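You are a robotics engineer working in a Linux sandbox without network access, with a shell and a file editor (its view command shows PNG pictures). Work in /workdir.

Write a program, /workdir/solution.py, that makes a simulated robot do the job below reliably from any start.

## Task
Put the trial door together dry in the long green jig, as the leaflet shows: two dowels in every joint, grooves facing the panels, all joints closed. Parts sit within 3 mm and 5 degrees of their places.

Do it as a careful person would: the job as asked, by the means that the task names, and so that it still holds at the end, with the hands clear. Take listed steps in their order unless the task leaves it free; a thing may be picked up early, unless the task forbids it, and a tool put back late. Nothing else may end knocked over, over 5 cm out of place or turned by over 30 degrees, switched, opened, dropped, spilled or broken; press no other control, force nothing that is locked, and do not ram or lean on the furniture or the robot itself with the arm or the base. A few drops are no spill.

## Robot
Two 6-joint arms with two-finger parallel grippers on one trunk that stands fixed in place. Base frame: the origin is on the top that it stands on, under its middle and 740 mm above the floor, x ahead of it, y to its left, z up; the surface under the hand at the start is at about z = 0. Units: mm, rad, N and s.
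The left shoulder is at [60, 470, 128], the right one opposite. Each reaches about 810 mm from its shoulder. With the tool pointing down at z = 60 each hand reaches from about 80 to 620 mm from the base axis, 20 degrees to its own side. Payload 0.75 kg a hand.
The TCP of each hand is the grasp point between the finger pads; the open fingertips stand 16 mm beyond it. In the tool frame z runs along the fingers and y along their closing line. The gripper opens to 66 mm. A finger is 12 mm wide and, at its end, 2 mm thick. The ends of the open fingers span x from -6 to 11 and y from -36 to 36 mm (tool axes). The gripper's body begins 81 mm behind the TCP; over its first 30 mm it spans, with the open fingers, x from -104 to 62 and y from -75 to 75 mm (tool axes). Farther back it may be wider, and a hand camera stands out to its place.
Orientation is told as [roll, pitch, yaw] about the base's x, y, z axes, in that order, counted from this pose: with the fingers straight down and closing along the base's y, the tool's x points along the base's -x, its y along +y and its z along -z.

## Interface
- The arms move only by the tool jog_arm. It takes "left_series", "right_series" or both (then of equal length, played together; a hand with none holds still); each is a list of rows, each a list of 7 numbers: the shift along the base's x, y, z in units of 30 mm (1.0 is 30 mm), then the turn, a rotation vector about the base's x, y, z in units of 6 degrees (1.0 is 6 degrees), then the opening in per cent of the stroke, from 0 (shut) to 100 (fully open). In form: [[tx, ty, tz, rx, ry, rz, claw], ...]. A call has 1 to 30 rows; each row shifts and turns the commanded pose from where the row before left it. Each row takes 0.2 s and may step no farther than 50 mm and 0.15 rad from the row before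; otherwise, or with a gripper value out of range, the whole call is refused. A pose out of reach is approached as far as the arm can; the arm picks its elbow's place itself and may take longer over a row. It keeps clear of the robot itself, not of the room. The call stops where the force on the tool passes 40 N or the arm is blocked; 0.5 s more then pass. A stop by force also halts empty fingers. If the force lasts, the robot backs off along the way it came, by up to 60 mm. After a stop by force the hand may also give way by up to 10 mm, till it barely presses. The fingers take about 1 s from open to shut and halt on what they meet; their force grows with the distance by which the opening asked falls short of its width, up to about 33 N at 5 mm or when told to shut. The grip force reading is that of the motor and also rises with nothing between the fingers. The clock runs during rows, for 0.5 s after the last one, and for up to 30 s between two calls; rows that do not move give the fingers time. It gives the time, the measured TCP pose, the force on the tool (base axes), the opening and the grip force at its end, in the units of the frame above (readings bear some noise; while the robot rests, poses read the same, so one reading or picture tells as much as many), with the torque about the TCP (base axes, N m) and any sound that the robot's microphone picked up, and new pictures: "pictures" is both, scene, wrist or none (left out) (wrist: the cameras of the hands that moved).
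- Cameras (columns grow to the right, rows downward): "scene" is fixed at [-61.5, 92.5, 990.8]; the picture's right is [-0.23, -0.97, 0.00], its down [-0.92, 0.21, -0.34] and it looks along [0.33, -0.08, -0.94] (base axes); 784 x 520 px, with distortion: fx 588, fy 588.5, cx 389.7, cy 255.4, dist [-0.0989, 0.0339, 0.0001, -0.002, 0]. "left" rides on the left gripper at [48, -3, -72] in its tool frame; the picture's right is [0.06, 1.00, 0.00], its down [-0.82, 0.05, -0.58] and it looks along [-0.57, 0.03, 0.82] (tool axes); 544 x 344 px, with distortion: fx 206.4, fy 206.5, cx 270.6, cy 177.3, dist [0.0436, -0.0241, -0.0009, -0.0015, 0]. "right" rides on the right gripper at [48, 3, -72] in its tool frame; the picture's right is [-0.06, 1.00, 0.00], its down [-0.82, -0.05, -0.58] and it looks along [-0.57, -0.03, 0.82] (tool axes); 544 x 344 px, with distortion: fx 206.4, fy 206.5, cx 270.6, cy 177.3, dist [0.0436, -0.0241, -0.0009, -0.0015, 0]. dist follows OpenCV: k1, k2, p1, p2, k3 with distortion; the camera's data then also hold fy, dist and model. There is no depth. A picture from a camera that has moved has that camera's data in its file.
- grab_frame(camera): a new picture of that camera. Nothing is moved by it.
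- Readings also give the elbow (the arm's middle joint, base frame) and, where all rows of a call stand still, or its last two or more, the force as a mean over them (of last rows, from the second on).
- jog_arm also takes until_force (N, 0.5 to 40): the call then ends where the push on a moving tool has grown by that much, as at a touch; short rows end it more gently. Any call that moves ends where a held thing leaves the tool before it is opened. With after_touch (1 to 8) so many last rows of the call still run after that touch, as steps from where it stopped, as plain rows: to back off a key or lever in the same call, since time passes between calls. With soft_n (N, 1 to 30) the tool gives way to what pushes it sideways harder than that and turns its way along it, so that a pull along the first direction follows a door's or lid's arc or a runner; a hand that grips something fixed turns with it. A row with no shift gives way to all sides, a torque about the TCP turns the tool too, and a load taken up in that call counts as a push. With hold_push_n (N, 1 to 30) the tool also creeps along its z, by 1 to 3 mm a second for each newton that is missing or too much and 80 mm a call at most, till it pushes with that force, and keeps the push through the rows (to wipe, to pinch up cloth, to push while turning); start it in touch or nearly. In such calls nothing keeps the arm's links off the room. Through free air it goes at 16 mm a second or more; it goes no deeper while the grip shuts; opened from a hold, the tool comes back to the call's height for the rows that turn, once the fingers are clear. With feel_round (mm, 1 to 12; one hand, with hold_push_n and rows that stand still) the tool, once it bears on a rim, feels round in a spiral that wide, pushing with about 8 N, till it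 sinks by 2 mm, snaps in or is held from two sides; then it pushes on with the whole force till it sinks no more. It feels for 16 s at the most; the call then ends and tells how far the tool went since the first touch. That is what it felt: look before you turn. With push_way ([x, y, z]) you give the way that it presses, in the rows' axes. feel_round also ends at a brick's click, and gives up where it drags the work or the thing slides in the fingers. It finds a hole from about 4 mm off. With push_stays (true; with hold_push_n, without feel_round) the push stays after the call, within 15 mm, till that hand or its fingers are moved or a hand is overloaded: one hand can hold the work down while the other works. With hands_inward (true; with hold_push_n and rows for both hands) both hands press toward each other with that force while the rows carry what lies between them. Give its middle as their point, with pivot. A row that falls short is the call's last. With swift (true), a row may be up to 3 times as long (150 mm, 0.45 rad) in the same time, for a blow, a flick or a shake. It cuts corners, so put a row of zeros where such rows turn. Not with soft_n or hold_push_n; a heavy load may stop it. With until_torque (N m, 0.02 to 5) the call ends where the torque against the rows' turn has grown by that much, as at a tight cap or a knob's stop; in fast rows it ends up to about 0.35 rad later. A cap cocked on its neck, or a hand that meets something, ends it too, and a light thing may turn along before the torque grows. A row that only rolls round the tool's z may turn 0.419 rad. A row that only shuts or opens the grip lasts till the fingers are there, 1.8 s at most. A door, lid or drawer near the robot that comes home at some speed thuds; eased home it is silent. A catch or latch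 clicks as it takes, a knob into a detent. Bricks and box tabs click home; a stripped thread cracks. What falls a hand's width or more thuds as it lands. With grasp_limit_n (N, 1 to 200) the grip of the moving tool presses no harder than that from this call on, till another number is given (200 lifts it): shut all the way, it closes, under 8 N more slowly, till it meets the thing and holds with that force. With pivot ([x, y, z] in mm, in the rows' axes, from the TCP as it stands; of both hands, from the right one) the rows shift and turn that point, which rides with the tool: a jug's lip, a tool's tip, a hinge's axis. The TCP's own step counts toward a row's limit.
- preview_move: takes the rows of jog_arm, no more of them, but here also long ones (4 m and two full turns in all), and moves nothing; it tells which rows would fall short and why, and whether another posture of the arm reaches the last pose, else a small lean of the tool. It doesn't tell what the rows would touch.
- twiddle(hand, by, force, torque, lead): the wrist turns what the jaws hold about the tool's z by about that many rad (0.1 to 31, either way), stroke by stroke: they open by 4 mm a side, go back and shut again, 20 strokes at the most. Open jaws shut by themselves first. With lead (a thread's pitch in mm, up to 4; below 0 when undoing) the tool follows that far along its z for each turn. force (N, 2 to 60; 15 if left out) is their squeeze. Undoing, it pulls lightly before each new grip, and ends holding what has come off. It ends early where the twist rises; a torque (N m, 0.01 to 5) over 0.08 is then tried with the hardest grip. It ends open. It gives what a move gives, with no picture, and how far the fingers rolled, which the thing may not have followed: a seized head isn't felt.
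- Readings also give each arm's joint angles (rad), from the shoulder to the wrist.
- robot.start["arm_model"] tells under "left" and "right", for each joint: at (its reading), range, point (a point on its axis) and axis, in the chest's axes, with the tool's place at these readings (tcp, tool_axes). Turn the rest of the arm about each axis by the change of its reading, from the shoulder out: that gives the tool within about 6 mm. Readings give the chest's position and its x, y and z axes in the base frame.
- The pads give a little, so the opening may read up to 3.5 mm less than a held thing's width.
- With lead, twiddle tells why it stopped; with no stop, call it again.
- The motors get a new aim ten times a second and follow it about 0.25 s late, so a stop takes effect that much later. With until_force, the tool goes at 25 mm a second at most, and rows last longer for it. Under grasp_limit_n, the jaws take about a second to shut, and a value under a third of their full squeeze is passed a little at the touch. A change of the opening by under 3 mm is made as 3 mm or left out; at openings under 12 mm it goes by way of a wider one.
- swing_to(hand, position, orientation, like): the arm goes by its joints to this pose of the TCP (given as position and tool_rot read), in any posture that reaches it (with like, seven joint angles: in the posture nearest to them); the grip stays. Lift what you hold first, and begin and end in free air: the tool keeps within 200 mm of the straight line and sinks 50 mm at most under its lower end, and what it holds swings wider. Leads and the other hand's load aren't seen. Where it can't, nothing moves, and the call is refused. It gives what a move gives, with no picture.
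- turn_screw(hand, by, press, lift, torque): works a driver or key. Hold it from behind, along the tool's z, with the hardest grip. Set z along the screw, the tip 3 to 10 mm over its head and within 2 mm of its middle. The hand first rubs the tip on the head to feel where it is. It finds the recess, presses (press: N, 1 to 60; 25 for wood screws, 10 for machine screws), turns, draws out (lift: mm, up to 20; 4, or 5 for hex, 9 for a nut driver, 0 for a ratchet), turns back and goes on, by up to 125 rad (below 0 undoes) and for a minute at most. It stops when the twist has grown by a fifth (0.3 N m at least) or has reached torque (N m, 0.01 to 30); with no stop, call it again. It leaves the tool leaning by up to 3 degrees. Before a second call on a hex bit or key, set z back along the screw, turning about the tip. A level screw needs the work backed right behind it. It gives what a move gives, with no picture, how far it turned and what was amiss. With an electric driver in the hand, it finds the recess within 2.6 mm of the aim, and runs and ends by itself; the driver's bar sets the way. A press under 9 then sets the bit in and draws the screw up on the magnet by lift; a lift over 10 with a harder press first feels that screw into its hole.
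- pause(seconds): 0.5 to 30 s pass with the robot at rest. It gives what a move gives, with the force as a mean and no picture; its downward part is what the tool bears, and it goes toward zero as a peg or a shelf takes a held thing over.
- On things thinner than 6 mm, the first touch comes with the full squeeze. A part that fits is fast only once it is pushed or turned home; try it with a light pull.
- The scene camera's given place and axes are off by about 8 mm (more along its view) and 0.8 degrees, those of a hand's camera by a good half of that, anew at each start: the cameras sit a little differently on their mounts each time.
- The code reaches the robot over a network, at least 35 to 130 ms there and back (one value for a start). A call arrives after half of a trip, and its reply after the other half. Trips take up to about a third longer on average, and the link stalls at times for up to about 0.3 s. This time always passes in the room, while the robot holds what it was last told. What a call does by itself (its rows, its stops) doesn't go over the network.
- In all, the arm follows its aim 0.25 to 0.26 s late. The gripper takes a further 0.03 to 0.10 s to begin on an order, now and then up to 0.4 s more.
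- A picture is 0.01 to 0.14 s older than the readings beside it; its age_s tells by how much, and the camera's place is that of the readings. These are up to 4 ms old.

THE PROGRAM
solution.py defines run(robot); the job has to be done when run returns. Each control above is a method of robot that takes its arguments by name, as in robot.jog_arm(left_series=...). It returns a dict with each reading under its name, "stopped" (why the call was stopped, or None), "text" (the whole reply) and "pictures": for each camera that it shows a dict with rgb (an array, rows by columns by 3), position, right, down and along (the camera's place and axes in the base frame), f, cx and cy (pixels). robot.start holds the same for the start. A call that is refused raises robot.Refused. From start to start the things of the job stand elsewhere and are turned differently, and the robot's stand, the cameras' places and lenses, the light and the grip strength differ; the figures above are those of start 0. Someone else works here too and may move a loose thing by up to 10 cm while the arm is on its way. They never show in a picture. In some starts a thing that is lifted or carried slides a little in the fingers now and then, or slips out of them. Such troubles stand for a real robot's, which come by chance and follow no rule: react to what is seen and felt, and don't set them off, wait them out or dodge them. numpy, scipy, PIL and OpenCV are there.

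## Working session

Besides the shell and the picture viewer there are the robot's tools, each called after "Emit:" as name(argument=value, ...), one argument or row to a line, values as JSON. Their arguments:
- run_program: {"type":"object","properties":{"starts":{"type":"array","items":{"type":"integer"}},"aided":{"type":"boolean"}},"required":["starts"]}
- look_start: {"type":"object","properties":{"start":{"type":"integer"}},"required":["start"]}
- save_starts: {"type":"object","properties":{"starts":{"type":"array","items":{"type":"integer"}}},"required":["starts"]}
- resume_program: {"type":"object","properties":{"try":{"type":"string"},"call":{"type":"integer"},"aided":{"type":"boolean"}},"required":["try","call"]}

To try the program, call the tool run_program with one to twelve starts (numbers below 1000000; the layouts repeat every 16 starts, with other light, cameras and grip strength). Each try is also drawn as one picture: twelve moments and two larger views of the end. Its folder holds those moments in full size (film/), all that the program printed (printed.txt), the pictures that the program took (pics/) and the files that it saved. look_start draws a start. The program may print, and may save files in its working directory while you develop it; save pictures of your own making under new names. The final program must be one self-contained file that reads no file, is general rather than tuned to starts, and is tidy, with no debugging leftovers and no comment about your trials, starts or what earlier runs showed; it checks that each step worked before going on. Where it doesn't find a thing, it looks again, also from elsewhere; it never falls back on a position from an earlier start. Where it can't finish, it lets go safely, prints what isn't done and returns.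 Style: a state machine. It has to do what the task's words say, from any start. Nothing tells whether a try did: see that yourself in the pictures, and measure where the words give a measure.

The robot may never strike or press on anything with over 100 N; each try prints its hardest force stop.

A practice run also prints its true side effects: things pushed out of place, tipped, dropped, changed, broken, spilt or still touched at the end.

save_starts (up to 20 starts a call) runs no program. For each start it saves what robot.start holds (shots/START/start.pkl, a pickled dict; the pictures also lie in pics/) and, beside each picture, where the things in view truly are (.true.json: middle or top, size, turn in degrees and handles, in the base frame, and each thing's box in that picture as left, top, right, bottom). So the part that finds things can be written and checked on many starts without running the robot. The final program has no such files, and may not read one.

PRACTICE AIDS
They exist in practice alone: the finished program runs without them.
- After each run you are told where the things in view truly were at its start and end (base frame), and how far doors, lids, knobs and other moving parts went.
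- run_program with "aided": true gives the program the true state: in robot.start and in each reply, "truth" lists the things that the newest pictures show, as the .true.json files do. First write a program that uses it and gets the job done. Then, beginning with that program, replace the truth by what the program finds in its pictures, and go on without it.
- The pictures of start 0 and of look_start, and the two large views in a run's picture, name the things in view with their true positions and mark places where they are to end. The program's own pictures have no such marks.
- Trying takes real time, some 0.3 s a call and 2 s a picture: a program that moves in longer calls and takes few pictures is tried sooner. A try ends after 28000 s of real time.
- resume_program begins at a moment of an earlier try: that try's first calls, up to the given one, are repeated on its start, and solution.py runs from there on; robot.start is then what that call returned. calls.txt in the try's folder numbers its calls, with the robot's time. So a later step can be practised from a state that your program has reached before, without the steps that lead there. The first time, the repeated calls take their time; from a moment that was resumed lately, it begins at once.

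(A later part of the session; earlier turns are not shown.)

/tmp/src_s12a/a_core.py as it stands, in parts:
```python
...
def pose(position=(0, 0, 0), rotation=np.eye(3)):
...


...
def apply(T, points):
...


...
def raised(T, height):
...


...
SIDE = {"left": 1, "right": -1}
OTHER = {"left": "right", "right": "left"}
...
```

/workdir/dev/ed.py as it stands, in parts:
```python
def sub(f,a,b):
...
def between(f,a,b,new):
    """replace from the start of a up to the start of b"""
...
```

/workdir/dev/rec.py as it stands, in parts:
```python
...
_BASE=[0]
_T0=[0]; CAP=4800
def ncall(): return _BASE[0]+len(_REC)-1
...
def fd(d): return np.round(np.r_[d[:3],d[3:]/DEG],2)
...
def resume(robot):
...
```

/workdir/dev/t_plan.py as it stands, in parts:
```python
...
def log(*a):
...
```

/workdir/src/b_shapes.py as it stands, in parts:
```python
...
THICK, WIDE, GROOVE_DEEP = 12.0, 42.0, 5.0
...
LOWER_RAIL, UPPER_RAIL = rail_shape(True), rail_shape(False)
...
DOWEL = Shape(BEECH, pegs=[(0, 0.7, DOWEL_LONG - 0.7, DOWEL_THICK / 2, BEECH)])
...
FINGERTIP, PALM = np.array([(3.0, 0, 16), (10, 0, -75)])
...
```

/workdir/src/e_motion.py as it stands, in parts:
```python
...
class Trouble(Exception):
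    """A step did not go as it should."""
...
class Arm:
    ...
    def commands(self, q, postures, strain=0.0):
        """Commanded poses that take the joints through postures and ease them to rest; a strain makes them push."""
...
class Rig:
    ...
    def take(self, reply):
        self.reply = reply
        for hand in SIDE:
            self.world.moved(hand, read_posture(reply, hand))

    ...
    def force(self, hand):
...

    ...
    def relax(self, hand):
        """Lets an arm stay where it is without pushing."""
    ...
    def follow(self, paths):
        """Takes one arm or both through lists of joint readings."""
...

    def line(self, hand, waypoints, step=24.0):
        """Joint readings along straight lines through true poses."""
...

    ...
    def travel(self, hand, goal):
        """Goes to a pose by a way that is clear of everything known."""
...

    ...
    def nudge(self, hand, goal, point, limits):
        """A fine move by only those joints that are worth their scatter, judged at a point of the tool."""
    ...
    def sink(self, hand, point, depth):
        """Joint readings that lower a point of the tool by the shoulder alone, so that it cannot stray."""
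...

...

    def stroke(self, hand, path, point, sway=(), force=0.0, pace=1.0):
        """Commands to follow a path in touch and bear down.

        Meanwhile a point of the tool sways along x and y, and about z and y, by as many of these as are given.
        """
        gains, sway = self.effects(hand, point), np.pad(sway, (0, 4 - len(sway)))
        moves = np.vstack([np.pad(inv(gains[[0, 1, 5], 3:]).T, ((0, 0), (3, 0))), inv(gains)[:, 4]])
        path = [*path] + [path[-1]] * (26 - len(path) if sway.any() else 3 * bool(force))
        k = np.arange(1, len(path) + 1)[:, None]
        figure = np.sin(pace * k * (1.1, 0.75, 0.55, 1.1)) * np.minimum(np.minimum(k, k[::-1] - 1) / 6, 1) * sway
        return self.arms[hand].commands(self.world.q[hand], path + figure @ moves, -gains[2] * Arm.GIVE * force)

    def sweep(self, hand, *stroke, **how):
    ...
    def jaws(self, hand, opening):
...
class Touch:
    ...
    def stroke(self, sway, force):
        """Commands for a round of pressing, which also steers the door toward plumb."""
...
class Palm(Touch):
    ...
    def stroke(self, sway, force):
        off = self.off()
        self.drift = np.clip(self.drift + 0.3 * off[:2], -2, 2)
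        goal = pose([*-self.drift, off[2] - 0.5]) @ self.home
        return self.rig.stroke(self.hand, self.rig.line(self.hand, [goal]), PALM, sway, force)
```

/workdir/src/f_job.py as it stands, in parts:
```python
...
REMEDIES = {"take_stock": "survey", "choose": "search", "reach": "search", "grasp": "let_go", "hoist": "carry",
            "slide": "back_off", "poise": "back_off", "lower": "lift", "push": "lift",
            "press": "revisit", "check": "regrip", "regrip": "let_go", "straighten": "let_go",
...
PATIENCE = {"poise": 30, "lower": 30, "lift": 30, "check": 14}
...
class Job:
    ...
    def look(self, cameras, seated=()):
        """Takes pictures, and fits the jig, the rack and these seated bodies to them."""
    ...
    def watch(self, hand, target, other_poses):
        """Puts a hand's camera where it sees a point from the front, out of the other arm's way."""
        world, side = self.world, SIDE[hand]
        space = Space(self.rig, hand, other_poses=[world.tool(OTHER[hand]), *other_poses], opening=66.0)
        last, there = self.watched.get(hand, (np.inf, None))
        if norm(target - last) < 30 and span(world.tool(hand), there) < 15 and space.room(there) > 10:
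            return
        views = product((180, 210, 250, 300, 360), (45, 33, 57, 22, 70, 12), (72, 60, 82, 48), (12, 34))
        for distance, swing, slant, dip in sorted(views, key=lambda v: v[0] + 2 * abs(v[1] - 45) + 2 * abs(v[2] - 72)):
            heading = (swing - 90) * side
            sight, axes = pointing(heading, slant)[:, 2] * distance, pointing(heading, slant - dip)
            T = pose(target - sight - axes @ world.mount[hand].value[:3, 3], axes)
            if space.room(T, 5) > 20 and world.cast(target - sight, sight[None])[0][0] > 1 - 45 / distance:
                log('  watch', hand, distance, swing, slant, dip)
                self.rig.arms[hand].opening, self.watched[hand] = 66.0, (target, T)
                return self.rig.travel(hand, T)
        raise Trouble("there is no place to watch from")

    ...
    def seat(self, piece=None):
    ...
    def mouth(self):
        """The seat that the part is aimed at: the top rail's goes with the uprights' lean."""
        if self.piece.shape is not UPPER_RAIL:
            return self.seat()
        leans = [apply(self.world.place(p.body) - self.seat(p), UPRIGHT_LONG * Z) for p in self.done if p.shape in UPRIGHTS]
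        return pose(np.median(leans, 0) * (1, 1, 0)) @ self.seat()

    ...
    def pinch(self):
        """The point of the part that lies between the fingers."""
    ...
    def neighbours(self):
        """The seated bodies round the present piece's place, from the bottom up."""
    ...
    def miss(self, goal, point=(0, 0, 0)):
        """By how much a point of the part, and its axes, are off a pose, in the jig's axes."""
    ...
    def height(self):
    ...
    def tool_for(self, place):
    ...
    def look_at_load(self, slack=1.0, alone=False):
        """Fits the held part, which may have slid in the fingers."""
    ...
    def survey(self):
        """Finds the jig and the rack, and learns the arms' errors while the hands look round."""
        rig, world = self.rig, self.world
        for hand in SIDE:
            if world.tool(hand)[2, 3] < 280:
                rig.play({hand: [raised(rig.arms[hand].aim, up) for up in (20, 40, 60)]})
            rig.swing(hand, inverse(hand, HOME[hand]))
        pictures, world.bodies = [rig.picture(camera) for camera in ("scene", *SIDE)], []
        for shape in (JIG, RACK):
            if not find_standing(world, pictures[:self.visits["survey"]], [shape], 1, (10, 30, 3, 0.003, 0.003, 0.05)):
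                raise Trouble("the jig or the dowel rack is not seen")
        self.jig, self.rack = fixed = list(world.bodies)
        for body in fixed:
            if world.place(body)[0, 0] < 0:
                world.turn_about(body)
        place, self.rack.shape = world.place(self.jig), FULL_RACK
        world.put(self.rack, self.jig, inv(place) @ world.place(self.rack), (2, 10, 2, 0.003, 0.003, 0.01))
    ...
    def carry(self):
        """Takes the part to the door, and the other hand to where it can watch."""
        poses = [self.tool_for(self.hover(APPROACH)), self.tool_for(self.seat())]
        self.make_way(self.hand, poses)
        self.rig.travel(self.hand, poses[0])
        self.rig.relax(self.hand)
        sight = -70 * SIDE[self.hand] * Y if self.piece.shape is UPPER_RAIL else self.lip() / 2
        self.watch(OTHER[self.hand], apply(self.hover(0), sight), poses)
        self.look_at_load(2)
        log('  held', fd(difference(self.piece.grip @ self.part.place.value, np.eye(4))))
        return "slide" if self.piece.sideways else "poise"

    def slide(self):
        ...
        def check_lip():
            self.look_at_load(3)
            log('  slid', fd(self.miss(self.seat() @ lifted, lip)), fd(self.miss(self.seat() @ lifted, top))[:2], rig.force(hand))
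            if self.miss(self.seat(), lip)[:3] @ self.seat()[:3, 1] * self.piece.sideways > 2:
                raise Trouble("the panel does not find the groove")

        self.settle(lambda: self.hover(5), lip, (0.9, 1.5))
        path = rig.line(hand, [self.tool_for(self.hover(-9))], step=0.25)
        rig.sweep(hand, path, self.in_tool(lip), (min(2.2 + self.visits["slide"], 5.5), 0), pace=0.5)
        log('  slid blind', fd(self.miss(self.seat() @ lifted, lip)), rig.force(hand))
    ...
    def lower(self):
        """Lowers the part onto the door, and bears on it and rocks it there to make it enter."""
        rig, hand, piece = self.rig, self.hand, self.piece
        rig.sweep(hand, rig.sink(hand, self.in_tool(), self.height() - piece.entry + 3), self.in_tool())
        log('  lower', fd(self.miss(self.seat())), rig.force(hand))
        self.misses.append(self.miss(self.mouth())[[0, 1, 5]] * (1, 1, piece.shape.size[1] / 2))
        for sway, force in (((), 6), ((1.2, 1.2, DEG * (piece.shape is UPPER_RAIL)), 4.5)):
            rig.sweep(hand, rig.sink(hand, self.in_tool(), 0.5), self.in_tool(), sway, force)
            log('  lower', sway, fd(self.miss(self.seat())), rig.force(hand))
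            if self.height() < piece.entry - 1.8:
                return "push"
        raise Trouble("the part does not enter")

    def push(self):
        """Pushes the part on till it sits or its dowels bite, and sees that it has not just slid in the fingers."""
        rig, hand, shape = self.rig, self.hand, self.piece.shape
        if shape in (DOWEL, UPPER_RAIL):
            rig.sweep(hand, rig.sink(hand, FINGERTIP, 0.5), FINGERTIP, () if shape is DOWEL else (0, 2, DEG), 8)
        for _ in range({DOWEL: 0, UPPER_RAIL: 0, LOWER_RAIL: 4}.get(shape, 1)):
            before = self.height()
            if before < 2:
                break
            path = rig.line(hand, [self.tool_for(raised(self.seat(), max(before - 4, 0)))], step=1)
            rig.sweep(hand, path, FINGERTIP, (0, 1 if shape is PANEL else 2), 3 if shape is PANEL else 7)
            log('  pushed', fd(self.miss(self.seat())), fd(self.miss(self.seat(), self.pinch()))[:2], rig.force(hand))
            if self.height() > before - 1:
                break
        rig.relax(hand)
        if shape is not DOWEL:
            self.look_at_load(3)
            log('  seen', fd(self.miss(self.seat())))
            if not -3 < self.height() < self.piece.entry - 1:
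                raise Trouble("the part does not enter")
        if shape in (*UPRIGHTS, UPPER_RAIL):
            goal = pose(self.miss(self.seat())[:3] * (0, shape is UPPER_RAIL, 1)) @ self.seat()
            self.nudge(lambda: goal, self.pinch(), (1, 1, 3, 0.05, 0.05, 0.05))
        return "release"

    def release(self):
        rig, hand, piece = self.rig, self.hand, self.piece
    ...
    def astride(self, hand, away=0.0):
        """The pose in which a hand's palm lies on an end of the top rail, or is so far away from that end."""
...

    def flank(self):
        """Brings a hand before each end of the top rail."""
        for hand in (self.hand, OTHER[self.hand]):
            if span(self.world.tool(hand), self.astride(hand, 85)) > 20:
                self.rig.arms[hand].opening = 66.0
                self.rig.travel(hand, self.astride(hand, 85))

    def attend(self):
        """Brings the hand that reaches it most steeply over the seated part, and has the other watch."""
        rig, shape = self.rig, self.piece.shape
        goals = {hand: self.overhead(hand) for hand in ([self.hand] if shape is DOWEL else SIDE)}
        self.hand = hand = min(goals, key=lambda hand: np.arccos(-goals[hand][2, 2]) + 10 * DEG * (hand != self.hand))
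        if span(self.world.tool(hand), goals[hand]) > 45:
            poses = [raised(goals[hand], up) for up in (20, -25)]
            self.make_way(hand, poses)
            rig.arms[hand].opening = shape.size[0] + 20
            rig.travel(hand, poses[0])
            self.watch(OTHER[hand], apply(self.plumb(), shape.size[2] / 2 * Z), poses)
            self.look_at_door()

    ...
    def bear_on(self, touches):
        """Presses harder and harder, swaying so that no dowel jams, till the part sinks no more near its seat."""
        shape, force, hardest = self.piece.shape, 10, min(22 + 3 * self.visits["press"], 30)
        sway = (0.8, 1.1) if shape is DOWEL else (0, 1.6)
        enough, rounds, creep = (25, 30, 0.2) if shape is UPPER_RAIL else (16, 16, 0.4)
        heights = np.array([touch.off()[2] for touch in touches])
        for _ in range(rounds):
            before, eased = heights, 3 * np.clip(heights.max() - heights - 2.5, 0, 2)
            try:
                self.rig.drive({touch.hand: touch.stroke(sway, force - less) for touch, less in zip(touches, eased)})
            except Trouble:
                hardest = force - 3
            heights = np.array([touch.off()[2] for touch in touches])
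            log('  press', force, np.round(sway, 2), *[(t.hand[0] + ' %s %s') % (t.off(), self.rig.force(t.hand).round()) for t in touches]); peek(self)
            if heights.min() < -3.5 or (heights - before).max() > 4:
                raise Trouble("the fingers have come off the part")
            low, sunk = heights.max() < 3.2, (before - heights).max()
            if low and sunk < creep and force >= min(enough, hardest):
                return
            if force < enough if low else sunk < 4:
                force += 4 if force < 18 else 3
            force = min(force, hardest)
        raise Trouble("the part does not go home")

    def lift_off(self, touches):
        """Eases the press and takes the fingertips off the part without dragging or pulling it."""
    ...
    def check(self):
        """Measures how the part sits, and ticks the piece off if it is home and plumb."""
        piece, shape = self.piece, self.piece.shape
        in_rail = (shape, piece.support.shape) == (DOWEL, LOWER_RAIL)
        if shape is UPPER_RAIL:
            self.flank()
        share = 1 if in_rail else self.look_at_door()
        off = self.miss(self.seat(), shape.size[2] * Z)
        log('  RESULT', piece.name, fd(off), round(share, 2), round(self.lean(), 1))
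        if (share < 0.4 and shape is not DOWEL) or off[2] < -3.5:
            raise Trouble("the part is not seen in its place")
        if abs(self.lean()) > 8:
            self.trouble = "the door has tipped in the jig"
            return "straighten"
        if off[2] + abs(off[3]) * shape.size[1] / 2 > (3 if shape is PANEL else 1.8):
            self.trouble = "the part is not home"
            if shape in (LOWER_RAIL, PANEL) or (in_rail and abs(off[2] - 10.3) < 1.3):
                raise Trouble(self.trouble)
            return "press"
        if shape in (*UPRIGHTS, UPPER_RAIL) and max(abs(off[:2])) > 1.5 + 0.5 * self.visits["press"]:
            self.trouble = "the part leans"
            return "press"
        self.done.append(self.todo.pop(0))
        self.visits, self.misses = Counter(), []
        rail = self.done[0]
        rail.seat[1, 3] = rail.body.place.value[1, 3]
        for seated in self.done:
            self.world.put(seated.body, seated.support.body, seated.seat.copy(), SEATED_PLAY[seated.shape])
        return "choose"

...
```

```bash
cd /workdir && cp -r src /tmp/src_s13a && python3 - <<'E'
exec(open('dev/ed.py').read())
sub('f_job.py','sight = -70 * SIDE[self.hand] * Y if','sight = -140 * SIDE[self.hand] * Y if')
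sub('f_job.py','''        return pose(np.median(leans, 0) * (1, 1, 0)) @ self.seat()''','''        return pose(np.median(leans, 0) * X) @ self.seat()''')
sub('f_job.py','''                return "push"
        raise Trouble("the part does not enter")
''','''                return "thread" if piece.shape is UPPER_RAIL else "push"
        raise Trouble("the part does not enter")

    def thread(self):
        """Moves the top rail to and fro along the door as it sinks, so that each pair of dowels meets its bores."""
        rig, hand, share = self.rig, self.hand, np.linspace(0, 1, 113)[1:]
        swings = np.sin(16 * np.pi * share) * np.interp(share, (0, 0.15, 0.7, 1), (2, 5.5, 5.5, 1))
        heights = self.height() + 1.5 - 9 * share**2
        goals = [self.tool_for(self.seat() @ pose((0, y, z))) for y, z in zip(swings, heights)]
        rig.follow({hand: rig.line(hand, goals)})
        log('  threaded', fd(self.miss(self.seat())), rig.force(hand))
        rig.relax(hand)
        self.look_at_load(3)
        log('  seen', fd(self.miss(self.seat())))
        if not -3 < self.height() < self.piece.entry - 1.5:
            raise Trouble("the part does not enter")
        return "release"
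''')
between('f_job.py','        if shape in (DOWEL, UPPER_RAIL):\n            rig.sweep','            before = self.height()','''        if shape is DOWEL:
            rig.sweep(hand, rig.sink(hand, FINGERTIP, 0.5), FINGERTIP, (), 8)
            rig.relax(hand)
            return "release"
        for _ in range(4 if shape is LOWER_RAIL else 1):
''')
between('f_job.py','        if shape is not DOWEL:\n            self.look_at_load(3)','        return "release"\n\n    def release','''        self.look_at_load(3)
        log('  seen', fd(self.miss(self.seat())))
        if not -3 < self.height() < self.piece.entry - 1:
            raise Trouble("the part does not enter")
        if shape in UPRIGHTS:
            goal = raised(self.seat(), self.height())
            self.nudge(lambda: goal, self.pinch(), (1, 1, 3, 0.05, 0.05, 0.05))
''')
sub('f_job.py','"lower": "lift", "push": "lift",','"lower": "lift", "thread": "lift", "push": "lift",')
between('f_job.py','    def flank(self):','    def attend(self):','')
between('f_job.py','        rig, world = self.rig, self.world\n        rig.follow({hand: rig.line(hand, [raised(self.astride','        for hand in SIDE:\n            rig.jaws(hand, THICK','''        rig, world = self.rig, self.world
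        for hand in SIDE:
            rig.arms[hand].opening = 66.0
            rig.travel(hand, self.astride(hand, 85))
        self.look(SIDE, self.neighbours())
        rig.follow({hand: rig.line(hand, [raised(self.astride(hand, away), 7) for away in (30, 0)], 10) for hand in SIDE})
''')
sub('f_job.py','''        if shape is UPPER_RAIL:
            self.flank()
''','''        if shape is UPPER_RAIL:
            for hand in (self.hand, OTHER[self.hand]):
                self.watch(hand, apply(self.seat(), 140 * SIDE[hand] * Y), [])
''')
sub('f_job.py','min(22 + 3 * self.visits["press"], 30)','min(25 + 3 * self.visits["press"], 31)')
sub('f_job.py','''        enough, rounds, creep = (25, 30, 0.2) if shape is UPPER_RAIL else (16, 16, 0.4)
''','''        enough, rounds, creep = (25, 30, 0.2) if shape is UPPER_RAIL else (16, 20, 0.4)
''')
sub('e_motion.py','''    def stroke(self, hand, path, point, sway=(), force=0.0, pace=1.0):
        """Commands to follow a path in touch and bear down.
''','''    def stroke(self, hand, path, point, sway=(), force=0.0, pace=1.0, slack=False):
        """Commands to follow a path in touch and bear down; a slack stroke does not insist on the path's start.
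''')
sub('e_motion.py','''        return self.arms[hand].commands(self.world.q[hand], path + figure @ moves,''','''        start = path[0] if slack else self.world.q[hand]
        return self.arms[hand].commands(start, path + figure @ moves,''')
sub('e_motion.py','PALM, sway, force)','PALM, sway, force + 5, slack=True)')
E
cat > dev/go3.py <<'E'
CAP=1500
@recorded
def run(robot):
    job=resume(robot)
    if 'time_s' in robot.start: job.rig.take(robot.start)
    PATIENCE['press']=2; PATIENCE['regrip']=0; PATIENCE['straighten']=0
    try: job.run()
    finally:
        print('state',job.state,job.piece and job.piece.name,'done',len(job.done))
E
(timeout 250 python3 dev/t_plan.py 324 -3 right | tail -8) & (timeout 250 python3 dev/t_plan.py 320 99 left | tail -8); wait; python3 dev/mk.py dev/go3.py 037_start27 1010
```

```text
dowel in the muntin          t=1236 cpu= 21 touch left 7.2
dowel in the right stile     t=1276 cpu= 22 grip right 11 0 0 4.7 60; watch left 180 45 72 12
dowel in the right stile     t=1303 cpu= 22 touch right 3.0
dowel in the right stile     t=1347 cpu= 23 grip right 11 0 0 4.7 65; watch left 180 45 72 12
dowel in the right stile     t=1374 cpu= 23 touch right 3.0
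top rail                     t=1453 cpu= 24 grip right 20 0 27 13.5 49; watch left 180 45 48 12; watch right 180 45 72 12
top rail                     t=1573 cpu= 25 touch both (array([0.02, 0.01, 0.  ]), array([0., 0., 0.])); watch right 180 45 72 12; watch left 180 45 48 34
The door is together.
dowel in the muntin          t=1205 cpu= 24 touch left 3.0
dowel in the right stile     t=1243 cpu= 24 grip right 11 0 15 4.4 48; watch left 180 45 72 12
dowel in the right stile     t=1271 cpu= 24 touch right 7.2
dowel in the right stile     t=1313 cpu= 24 grip right 11 0 12 4.4 51; watch left 180 45 72 12
dowel in the right stile     t=1340 cpu= 24 touch right 7.2
top rail                     t=1417 cpu= 26 grip right 20 15 42 13.4 44; watch left 180 33 72 12; watch right 180 45 72 12
top rail                     t=1536 cpu= 27 touch both (array([0.02, 0.  , 0.01]), array([0., 0., 0.])); watch right 180 45 72 12; watch left 180 33 72 12
The door is together.
```

```bash
cd /workdir && cat runs/033_start*/log.txt | grep -o "watch .*" | sort | uniq -c | sort -rn; cat dev/t_plan.py
```

```text
     86 watch right 180 45 72 12
     43 watch left 180 45 72 12
      9 watch right 180 57 72 12
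      4 watch right 180 57 72 34
      4 watch left 180 57 72 12
      3 watch left 180 45 72 34
      2 watch right 180 45 82 12
      2 watch right 180 45 72 34
      2 watch left 180 57 72 34
      2 watch left 180 45 82 34
      2 watch left 180 45 60 34
      1 watch left 180 57 60 34
      1 watch left 180 45 82 12
      1 watch left 180 33 72 34
      1 watch left 180 22 72 34
"""t_plan.py x y [first piece]: kinematic dry run of the whole job, with no vision"""
exec(open('/workdir/dev/dbg.py').read())
LAST={}
def log(*a):
    if a[0].strip() in ('grip','watch'): LAST[a[0].strip()+' '+a[1]]=' '.join(map(str,a[2:]))
    if a[0].strip()=='touch': LAST['touch '+a[1]]=str(a[2])
def save(*a): pass
peek=save
class Fake:
    Refused=KeyError
    def __init__(s):
        s.T=dict(HOME); s.open={h:66. for h in SIDE}; s.t=0; s.job=None
        d=pickle.load(open('/workdir/shots/0/start.pkl','rb')); s.start=d
    def reply(s):
        r=dict(time_s=s.t,stopped=None,text='')
        for h in SIDE:
            T=s.T[h]; r[h+'_position']=T[:3,3]; r[h+'_tool_rot']=Rotation.from_matrix(T[:3,:3]@TOOL_DOWN).as_euler('xyz')
            r[h+'_joint angles']=np.insert(inverse(h,T),2,0); r[h+'_ft_force']=np.zeros(3); r[h+'_gripper_force']=0
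            j=s.job; w=s.open[h]
            if j and j.part and (j.state in('grasp','straighten','clasp') or j.part.bearer==h): w=max(w,j.part.shape.size[0]-1)
            r[h+'_grip_width']=w
        return r
    def jog_arm(s,**k):
        for h in SIDE:
            for row in k.get(h+'_series',[]):
                assert norm(row[:3])*30<50 and norm(row[3:6])*6*DEG<0.15,row
                s.T[h]=pose(s.T[h][:3,3]+np.array(row[:3])*30,rot(np.array(row[3:6])*6*DEG)@s.T[h][:3,:3]); s.open[h]=row[6]*.66; s.t+=.2
        s.t+=.5
        if 'hold_push_n' in k: s.T[s.job.hand]=raised(s.T[s.job.hand],-s.job.height())
        return s.reply()
    def swing_to(s,hand,position,orientation,like):
        s.T[hand]=pose(position,Rotation.from_euler('xyz',orientation).as_matrix()@TOOL_DOWN); return s.reply()
Arm.lead=lambda s,q,w:np.zeros(6); Job.look=lambda *a,**k:[]; track=lambda *a,**k:1.0
_sw=Rig.stroke
def stroke(s,h,path,point,sway=(),force=0,**k):
    j=s.robot.job
    if force and j.state!='lower' and (j.state=='press' or j.piece.shape not in (DOWEL,UPPER_RAIL)): path=s.line(h,[raised(s.world.tool(h),-j.height()*(.3 if j.piece.shape in UPRIGHTS else 1) if j.state!='press' else apply(j.seat(),j.piece.shape.size[2]*Z)[2]-apply(s.world.tool(h),point)[2])])
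    return _sw(s,h,path,point,sway)
Rig.stroke=stroke
def build(x,y,first,rail=None):
    f=Fake(); j=Job(f); f.job=j; w=j.world; j.rig.take(f.reply()); [j.rig.relax(h) for h in SIDE]; J=pose((x,y,0)); Q=turn(Z*np.pi/2)
    add=lambda s,p,R=np.eye(4):w.add(s,J@pose(p)@R,UNSURE)
    j.jig=add(JIG,(0,0,0)); j.rack=add(RACK,(-100,0,0)); add(LOWER_RAIL,*(rail or((46,248,6),Q))); add(UPPER_RAIL,(46,-248,6),Q)
    add(STILE,(-55,336,6),HALF_TURN); add(MUNTIN,(20,336,6)); add(STILE,(95,336,6)); add(PANEL,(30,-317,6),Q); add(PANEL,(30,-374,6),Q)
    for yy,*_ in FULL_RACK.pegs: w.add(DOWEL,pose((0,yy,RACK_FLOOR)),UNSURE,j.rack)
    jig=Piece('jig',JIG,None,None,np.eye(4)); jig.body=j.jig; j.todo=leaflet(jig,first); j.state='choose'
    return f,j
if __name__=='__main__':
  f,j=build(float(sys.argv[1]),float(sys.argv[2]),sys.argv[3]); t0=time.time()
  while j.state:
    st=j.state; j.visits[st]+=1
    try: j.state=getattr(j,st)()
    except Trouble as e: print('TROUBLE',st,j.piece.name,e,LAST); raise
    if st=='check': print('%-28s t=%4.0f cpu=%3.0f'%(j.piece.name,f.t,time.time()-t0),'; '.join(k+' '+v for k,v in LAST.items()),flush=True); LAST.clear()
```

```bash
cd /workdir && python3 - <<'E'
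exec(open('dev/ed.py').read())
sub('f_job.py','(72, 60, 82, 48), (12, 34))','(72, 60, 82, 48), (12, 21, 34))')
sub('f_job.py','key=lambda v: v[0] + 2 * abs(v[1] - 45) + 2 * abs(v[2] - 72)):','key=lambda v: abs(np.subtract(v, (0, 45, 72, 0))) @ (1, 2, 2, 3)):')
E
(timeout 250 python3 dev/t_plan.py 324 -3 right | tail -3) & (timeout 250 python3 dev/t_plan.py 324 47 left | tail -3); wait; python3 dev/mk.py dev/go3.py 037_start27 1010
```

```text
top rail                     t=1415 cpu= 24 grip right 20 0 36 13.2 47; watch left 180 22 72 12; watch right 180 45 72 12
top rail                     t=1533 cpu= 24 touch both (array([-0.01, -0.02,  0.01]), array([0., 0., 0.])); watch right 180 45 72 12; watch left 180 22 72 12
The door is together.
top rail                     t=1463 cpu= 25 grip right 20 0 27 13.5 49; watch left 180 45 48 12; watch right 180 45 72 12
top rail                     t=1581 cpu= 25 touch both (array([0.02, 0.01, 0.  ]), array([0., 0., 0.])); watch right 180 45 72 12; watch left 180 12 72 12
The door is together.
```

Emit:
resume_program(
  try="037_start27",
  call=1010,
)

```text
start 27: the program ran to its end; ended at 2567 s after 132 calls; force stops 0; side effects: none; picture: runs/040_start27/film.png
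truly, at the start (base frame, mm): 
truly, at the end (base frame, mm): white door stile middle [320.0, 51.0, 33.0], turned -90.0 degrees; white door stile middle [320.0, 51.0, 255.0], turned -90.0 degrees; white end rail middle [320.0, 203.0, 144.0], turned -89.0 degrees; white middle rail middle [320.0, 52.0, 144.0], turned 91.0 degrees; white end rail middle [320.0, -101.0, 144.0], turned 90.0 degrees; green door panel middle [320.0, 128.0, 144.0], turned 90.0 degrees; green door panel middle [320.0, -25.0, 144.0], turned -90.0 degrees; bored rail middle [355.0, -484.0, 26.0], turned -90.0 degrees; bored rail middle [296.0, -481.0, 26.0], turned -90.0 degrees; bored rail middle [414.0, -479.0, 26.0], turned -89.0 degrees; bored rail middle [237.0, -484.0, 26.0], turned -90.0 degrees; bored rail middle [473.0, -485.0, 26.0], turned -89.0 degrees; blue-taped backing block middle [492.0, -720.0, 21.0], turned 90.0 degrees; leaflet middle [649.0, -720.0, 133.0], turned -90.0 degrees
The door is together.
state None top rail done 19
```

```bash
cd /workdir && cp -r src /tmp/src_s13b && grep -v "look\|wider\|CHECKPOINT $\|nudge" runs/040_start27/log.txt | sed 's/  */ /g' | cut -c1-170
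```

```text
[1010] CHECKPOINT reach top rail t=2259
[1014] CHECKPOINT grasp top rail t=2273
[1016] width 11.1 33.0
[1016] CHECKPOINT hoist top rail t=2278
[1019] tops [array([0., 0., 0.]), array([0., 0., 0.]), array([0., 0., 0.])]
[1019] held 130 [-0.04 0.06 1.88 -0.4 -0.22 0.02]
[1019] CHECKPOINT carry top rail t=2282
[1022] watch left 180 22 72 12
[1025] tops [array([ 0.36, 0.39, -0.02]), array([ 0.58, 0.19, -0.03]), array([ 1.08, -0.01, -0. ])]
[1025] held [-0.11 -0.12 1.41 -0.55 0.3 0.03]
[1025] CHECKPOINT poise top rail t=2298
[1028] tops [array([0.42, 0.26, 0.02]), array([ 0.39, 0.27, -0.03]), array([ 1.16, 0.03, -0.02])]
[1028] align [ 0.32 -0.37 0. 0.1 0.83 -0.07]
[1028] CHECKPOINT lower top rail t=2302
[1029] lower [ 1.8 0.55 12.49 0.22 0.85 -0.2 ] [-0.81 -2.94 1.37]
[1030] lower () [ 2.6 1.37 10.31 0.16 0.94 -0.28] [-3.13 -5.32 3.77]
[1030] CHECKPOINT thread top rail t=2307
[1034] threaded [-0.36 -0.52 9.97 0.96 -0.34 -0.11] [ -4.59 -10.11 0.29]
[1037] tops [array([0.34, 0.21, 0.01]), array([-0.06, 0.11, -0. ]), array([-0.3 , 0.06, -0.02])]
[1037] seen [-0.12 -0.64 9.92 0.94 -0.22 -0.17]
[1037] CHECKPOINT release top rail t=2333
[1039] CHECKPOINT check top rail t=2338
[1039] watch right 180 45 72 12
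[1043] RESULT top rail [ 0.2 -1.03 9.85 0.91 -0.23 -0.15] 0.83 -0.1
[1043] CHECKPOINT press top rail t=2346
[1053] touch both (array([-0.78, -0.29, 1.78]), array([ 4.12, -4.1 , 3.41])) (array([ 0.85, -0.11, 1.12]), array([ 2.28, 0.32, 10.52]))
[1056] press 10 [0. 1.6] l [-0.03 -0.37 13.73] [ 3. -3. 13.] r [-0.07 -1.37 8.26] [-2. -4. 4.]
[1059] press 14 [0. 1.6] l [ 1.05 0.05 13.36] [ 0. 0. 15.] r [ 0.99 -0.64 8.02] [ 1. -3. 12.]
[1062] press 18 [0. 1.6] l [ 0.77 -0.29 13.13] [ 2. -2. 19.] r [ 0.58 -0.81 7.72] [-0. -3. 13.]
[1065] press 21 [0. 1.6] l [ 0.36 0.28 12.65] [ 0. -0. 18.] r [ 0.86 -0.46 7.4 ] [ 3. -1. 19.]
[1068] press 24 [0. 1.6] l [-0. 0.26 12.49] [ 3. -2. 26.] r [ 0.2 -0.55 7.37] [-2. -7. 14.]
[1071] press 27 [0. 1.6] l [-0.19 0.73 12.11] [ 4. -3. 31.] r [ 0.55 -0.19 7.14] [ 3. -1. 25.]
[1074] press 28 [0. 1.6] l [-0.08 0.04 12.02] [-0. -1. 27.] r [-0.72 -0.57 7.06] [-3. -7. 18.]
[1077] press 28 [0. 1.6] l [-0.6 0.59 11.76] [-0. 1. 24.] r [-0.08 -0.42 6.97] [ 1. -2. 24.]
[1080] press 28 [0. 1.6] l [-0.38 0.79 11.59] [ 2. -2. 28.] r [ 0.07 -0.09 6.95] [-3. -8. 19.]
[1083] press 28 [0. 1.6] l [-0.23 0.58 11.44] [-1. 1. 25.] r [-0.27 -0.28 6.84] [-2. -6. 21.]
[1086] press 28 [0. 1.6] l [ 0.02 1.05 11.29] [-1. 1. 24.] r [-0.24 -0.16 6.81] [-2. -6. 20.]
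[1089] press 28 [0. 1.6] l [ 0.55 0.91 11.17] [ 0. 1. 25.] r [-0.1 -0.22 6.66] [-0. -5. 22.]
[1092] press 28 [0. 1.6] l [ 0.94 0.67 11.22] [ 0. 1. 25.] r [ 0.14 -0.44 6.64] [-0. -4. 23.]
[1095] press 28 [0. 1.6] l [ 0.86 0.85 11.06] [-1. 2. 24.] r [-0.18 -0.26 6.59] [-1. -6. 21.]
[1098] press 28 [0. 1.6] l [ 0.13 0.73 10.98] [-1. 2. 24.] r [ 0.13 -0.23 6.69] [ 2. -2. 24.]
[1101] press 28 [0. 1.6] l [ 0.73 1.14 10.25] [ 0. 2. 23.] r [ 0.24 -0.08 4.89] [-1. -6. 17.]
[1104] press 28 [0. 1.6] l [0.09 0.8 9.46] [ 0. 2. 27.] r [ 0.39 -0.27 2.7 ] [ 0. -4. 17.]
[1107] press 28 [0. 1.6] l [1.08 1.02 5.89] [ 1. 2. 20.] r [-0.22 -0.25 1.69] [-0. -4. 19.]
[1110] press 28 [0. 1.6] l [1.06 1.01 4.14] [ 0. 2. 21.] r [-0.32 -0.12 1.49] [-1. -5. 24.]
[1113] press 28 [0. 1.6] l [0.43 1.28 2.43] [-2. 3. 23.] r [ 0.15 -0.07 1.35] [-1. -5. 29.]
[1116] press 28 [0. 1.6] l [0.66 0.98 1.51] [ 1. 2. 28.] r [-0.6 -0.39 1.52] [ -4. -10. 21.]
[1119] press 28 [0. 1.6] l [0.09 0.89 1.1 ] [ 2. -0. 31.] r [-0.63 -0.53 1.62] [-3. -6. 24.]
[1122] press 28 [0. 1.6] l [0.37 1.3 1.09] [ 1. -0. 31.] r [0.53 0.1 1.42] [ 1. -3. 30.]
[1125] press 28 [0. 1.6] l [0.03 1.1 1.15] [ 4. -2. 34.] r [ 0.43 -0.48 1.47] [-1. -5. 27.]
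[1129] left at [-0.04 1.14 1.76] 13.2
[1131] left at [-0.73 0.46 2.13] 13.8
[1135] CHECKPOINT check top rail t=2542
[1135] watch right 180 45 72 12
[1136] watch left 180 22 72 12
[1139] RESULT top rail [ 0.79 0.09 0.61 -0.23 0.25 0.06] 0.85 0.6
[1139] CHECKPOINT choose top rail t=2551
[1139] CHECKPOINT retire top rail t=2551
[1142] CHECKPOINT report top rail t=2567
[1142] real 718.5563642978668
```

View /workdir/runs/040_start27/film.png

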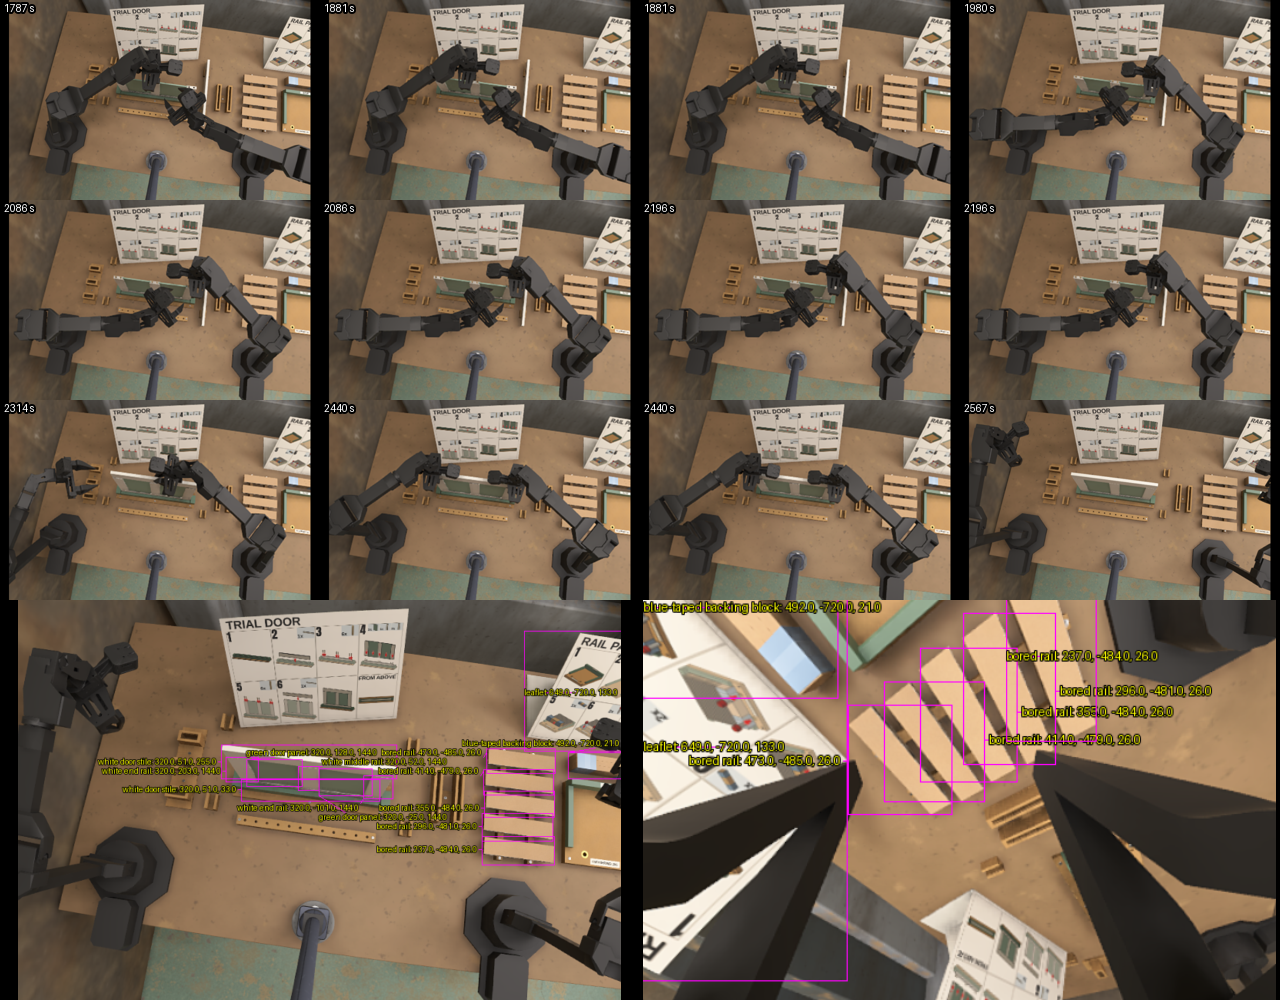

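```bash
cd /workdir && python3 - <<'E'
exec(open('dev/ed.py').read())
sub('f_job.py','''            force = min(force, hardest)
''','''            force = min(force, hardest)
            if shape is UPPER_RAIL:
                sway = (0, 1.6 if low or sunk > 0.7 else min(sway[1] + 0.4, 3.6))
''')
E
sed -i 's/CAP=4800/CAP=6000/' dev/rec.py && python3 dev/mk.py dev/go.py
```

```text
(no output)
```

Emit:
run_program(
  starts=[32,33,34,35,36,37,38,39,40,44,45,47],
)

```text
start 32: the program ran to its end; ended at 2398 s after 1160 calls; force stops 0; side effects: none; picture: runs/041_start32/film.png
truly, at the start (base frame, mm): 
truly, at the end (base frame, mm): 
Not done: dowel in the muntin, dowel in the muntin, dowel in the right stile, dowel in the right stile, top rail (the part is not home)
state None dowel in the muntin done 14

start 33: the program ran to its end; ended at 2503 s after 1031 calls; force stops 2, the hardest at 40 N; side effects: none; picture: runs/041_start33/film.png
truly, at the start (base frame, mm): 
truly, at the end (base frame, mm): 
Not done: dowel in the right stile, dowel in the right stile, top rail (the fingers did not close on the part)
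state None dowel in the right stile done 16

start 34: the program ran to its end; ended at 2497 s after 1096 calls; force stops 0; side effects: none; picture: runs/041_start34/film.png
truly, at the start (base frame, mm): 
truly, at the end (base frame, mm): white door stile middle [320.0, 1.0, 33.0], turned -90.0 degrees; white door stile middle [320.0, 1.0, 255.0], turned -90.0 degrees; white end rail middle [320.0, 153.0, 144.0], turned -89.0 degrees; white middle rail middle [320.0, 1.0, 144.0], turned 89.0 degrees; white end rail middle [320.0, -151.0, 144.0], turned 90.0 degrees; green door panel middle [320.0, -74.0, 144.0], turned -90.0 degrees; green door panel middle [320.0, 77.0, 144.0], turned 90.0 degrees; bored rail middle [355.0, -534.0, 26.0], turned -90.0 degrees; bored rail middle [296.0, -531.0, 26.0], turned -90.0 degrees; bored rail middle [414.0, -529.0, 26.0], turned -89.0 degrees; bored rail middle [237.0, -534.0, 26.0], turned -90.0 degrees; bored rail middle [473.0, -535.0, 26.0], turned -89.0 degrees; blue-taped backing block middle [492.0, -770.0, 21.0], turned 90.0 degrees; leaflet middle [649.0, -770.0, 133.0], turned -90.0 degrees
The door is together.
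state None top rail done 19

start 35: the program ran to its end; ended at 2097 s after 957 calls; force stops 0; side effects: none; picture: runs/041_start35/film.png
truly, at the start (base frame, mm): 
truly, at the end (base frame, mm): 
Not done: dowel in the muntin, dowel in the muntin, dowel in the right stile, dowel in the right stile, top rail (the part is not home)
state None dowel in the muntin done 14

start 36: the program ran to its end; ended at 2128 s after 940 calls; force stops 0; side effects: none; picture: runs/041_start36/film.png
truly, at the start (base frame, mm): 
truly, at the end (base frame, mm): 
Not done: dowel in the muntin, dowel in the muntin, dowel in the right stile, dowel in the right stile, top rail (the fingers did not close on the part)
state None dowel in the muntin done 14

start 37: the program ran to its end; ended at 2066 s after 880 calls; force stops 0; side effects: none; picture: runs/041_start37/film.png
truly, at the start (base frame, mm): 
truly, at the end (base frame, mm): 
Not done: dowel in the muntin, dowel in the right stile, dowel in the right stile, top rail (the fingers did not close on the part)
state None dowel in the muntin done 15

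start 38: the program ran to its end; ended at 797 s after 241 calls; force stops 0; side effects: none; picture: runs/041_start38/film.png
truly, at the start (base frame, mm): 
truly, at the end (base frame, mm): 
Not done: bottom rail, dowel under the left stile, dowel under the left stile, dowel under the muntin, dowel under the muntin, dowel under the right stile, dowel under the right stile, left stile, left panel, muntin, right panel, right stile, dowel in the left stile, dowel in the left stile, dowel in the muntin, dowel in the muntin, dowel in the right stile, dowel in the right stile, top rail (the part cannot be found)
state None bottom rail done 0

start 39: the program ran to its end; ended at 2558 s after 1030 calls; force stops 1, the hardest at 40 N; side effects: none; picture: runs/041_start39/film.png
truly, at the start (base frame, mm): 
truly, at the end (base frame, mm): white door stile middle [320.0, 101.0, 33.0], turned 90.0 degrees; white door stile middle [320.0, 102.0, 256.0], turned -90.0 degrees; white end rail middle [320.0, 253.0, 144.0], turned -91.0 degrees; white middle rail middle [320.0, 102.0, 144.0], turned 90.0 degrees; white end rail middle [321.0, -50.0, 144.0], turned 91.0 degrees; green door panel middle [320.0, 178.0, 144.0], turned 90.0 degrees; green door panel middle [320.0, 26.0, 144.0], turned -90.0 degrees; bored rail middle [355.0, -434.0, 26.0], turned -90.0 degrees; bored rail middle [296.0, -431.0, 26.0], turned -90.0 degrees; bored rail middle [414.0, -429.0, 26.0], turned -89.0 degrees; bored rail middle [237.0, -434.0, 26.0], turned -90.0 degrees; bored rail middle [473.0, -435.0, 26.0], turned -89.0 degrees; blue-taped backing block middle [492.0, -670.0, 21.0], turned 90.0 degrees; leaflet middle [649.0, -670.0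, 133.0], turned -90.0 degrees
The door is together.
state None top rail done 19

start 40: the program ran to its end; ended at 2229 s after 958 calls; force stops 0; side effects: none; picture: runs/041_start40/film.png
truly, at the start (base frame, mm): 
truly, at the end (base frame, mm): white door stile middle [320.0, 50.0, 33.0], turned 90.0 degrees; white door stile middle [321.0, 51.0, 255.0], turned -90.0 degrees; white end rail middle [320.0, 202.0, 144.0], turned -89.0 degrees; white middle rail middle [320.0, 51.0, 144.0], turned 90.0 degrees; white end rail middle [320.0, -102.0, 144.0], turned 90.0 degrees; green door panel middle [320.0, 127.0, 144.0], turned 90.0 degrees; green door panel middle [320.0, -25.0, 144.0], turned -90.0 degrees; bored rail middle [355.0, -484.0, 26.0], turned -90.0 degrees; bored rail middle [296.0, -481.0, 26.0], turned -90.0 degrees; bored rail middle [414.0, -479.0, 26.0], turned -89.0 degrees; bored rail middle [237.0, -484.0, 26.0], turned -90.0 degrees; bored rail middle [473.0, -485.0, 26.0], turned -89.0 degrees; blue-taped backing block middle [492.0, -720.0, 21.0], turned 90.0 degrees; leaflet middle [649.0, -720.0, 133.0], turned -90.0 degrees
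The door is together.
state None top rail done 19

start 44: the program ran to its end; ended at 1818 s after 975 calls; force stops 0; side effects: none; picture: runs/041_start44/film.png
truly, at the start (base frame, mm): 
truly, at the end (base frame, mm): 
Not done: muntin, right panel, right stile, dowel in the left stile, dowel in the left stile, dowel in the muntin, dowel in the muntin, dowel in the right stile, dowel in the right stile, top rail (the part cannot be brought into line)
state None muntin done 9

start 45: the program ran to its end; ended at 469 s after 243 calls; force stops 0; side effects: none; picture: runs/041_start45/film.png
truly, at the start (base frame, mm): 
truly, at the end (base frame, mm): 
Not done: bottom rail, dowel under the left stile, dowel under the left stile, dowel under the muntin, dowel under the muntin, dowel under the right stile, dowel under the right stile, left stile, left panel, muntin, right panel, right stile, dowel in the left stile, dowel in the left stile, dowel in the muntin, dowel in the muntin, dowel in the right stile, dowel in the right stile, top rail (the part is not home)
state None bottom rail done 0

start 47: the program ran to its end; ended at 1624 s after 702 calls; force stops 0; side effects: none; picture: runs/041_start47/film.png
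truly, at the start (base frame, mm): 
truly, at the end (base frame, mm): 
Not done: left stile, dowel in the left stile, dowel in the left stile, dowel in the muntin, dowel in the muntin, dowel in the right stile, dowel in the right stile, top rail (the panel does not find the groove)
state None left stile done 11
```

```bash
cd /workdir; cat dev/lq; for s in 32 33 34 35 36 37 38 39 40 44 45 47; do echo "== $s $(tail -1 runs/041_start$s/log.txt)"; grep TROUBLE runs/041_start$s/log.txt | sed 's/TROUBLE //;s/the part //' | awk '{k=$2" "$3" "$4" "$5; if(!(k in f)){f[k]=$1; o[n++]=k}; c[k]++} END{for(i=0;i<n;i++) printf "%s %s x%d; ", f[o[i]], o[i], c[o[i]]; print ""}'; done
```

```text
#!/bin/bash
# lq run from to: terse log
/workdir/dev/lr $1 $2 $3 130 | grep -v ' fit \|lead\|nudge\| grip\| look\|width\| watch\|## [cglprs][ahroeul][aeilorswc]' 
== 32 [1159] real 3076.871194124222
[497] slide the panel does x1; [524] slide cannot be brought x1; [595] lower does not enter x16; [649] poise cannot be brought x1; [1082] press the fingers have x7; 
== 33 [1031] real 3100.013967514038
[27] take_stock not all parts x1; [585] slide the panel does x1; [794] press does not go x2; [871] grasp the fingers did x7; 
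== 34 [1096] real 3362.8885815143585
[445] check is not home x1; [601] slide the panel does x1; [647] lower does not enter x1; 
== 35 [957] real 2686.3701078891754
[517] poise cannot be brought x1; [886] press the fingers have x7; 
== 36 [940] real 2721.6472392082214
[542] slide the panel does x5; [867] press the fingers have x6; [924] straighten the fingers did x2; 
== 37 [880] real 2517.1078083515167
[413] hoist a move was x1; [805] press the fingers have x1; [815] straighten the fingers did x7; 
== 38 [241] real 1143.1425054073334
[39] hoist a move was x1; [69] search cannot be found x7; 
== 39 [1030] real 3526.2508959770203
[403] push does not enter x1; [881] press does not go x1; [922] lower does not enter x1; 
== 40 [958] real 2968.711400985718
[373] slide the panel does x1; 
== 44 [975] real 2421.2230036258698
[585] lower does not enter x8; [763] poise cannot be brought x1; [868] slide cannot be brought x4; [912] slide the panel does x1; 
== 45 [243] real 882.234216928482
[62] check is not home x7; 
== 47 [702] real 2140.855664730072
[355] lower does not enter x1; [530] slide the panel does x8; 
```

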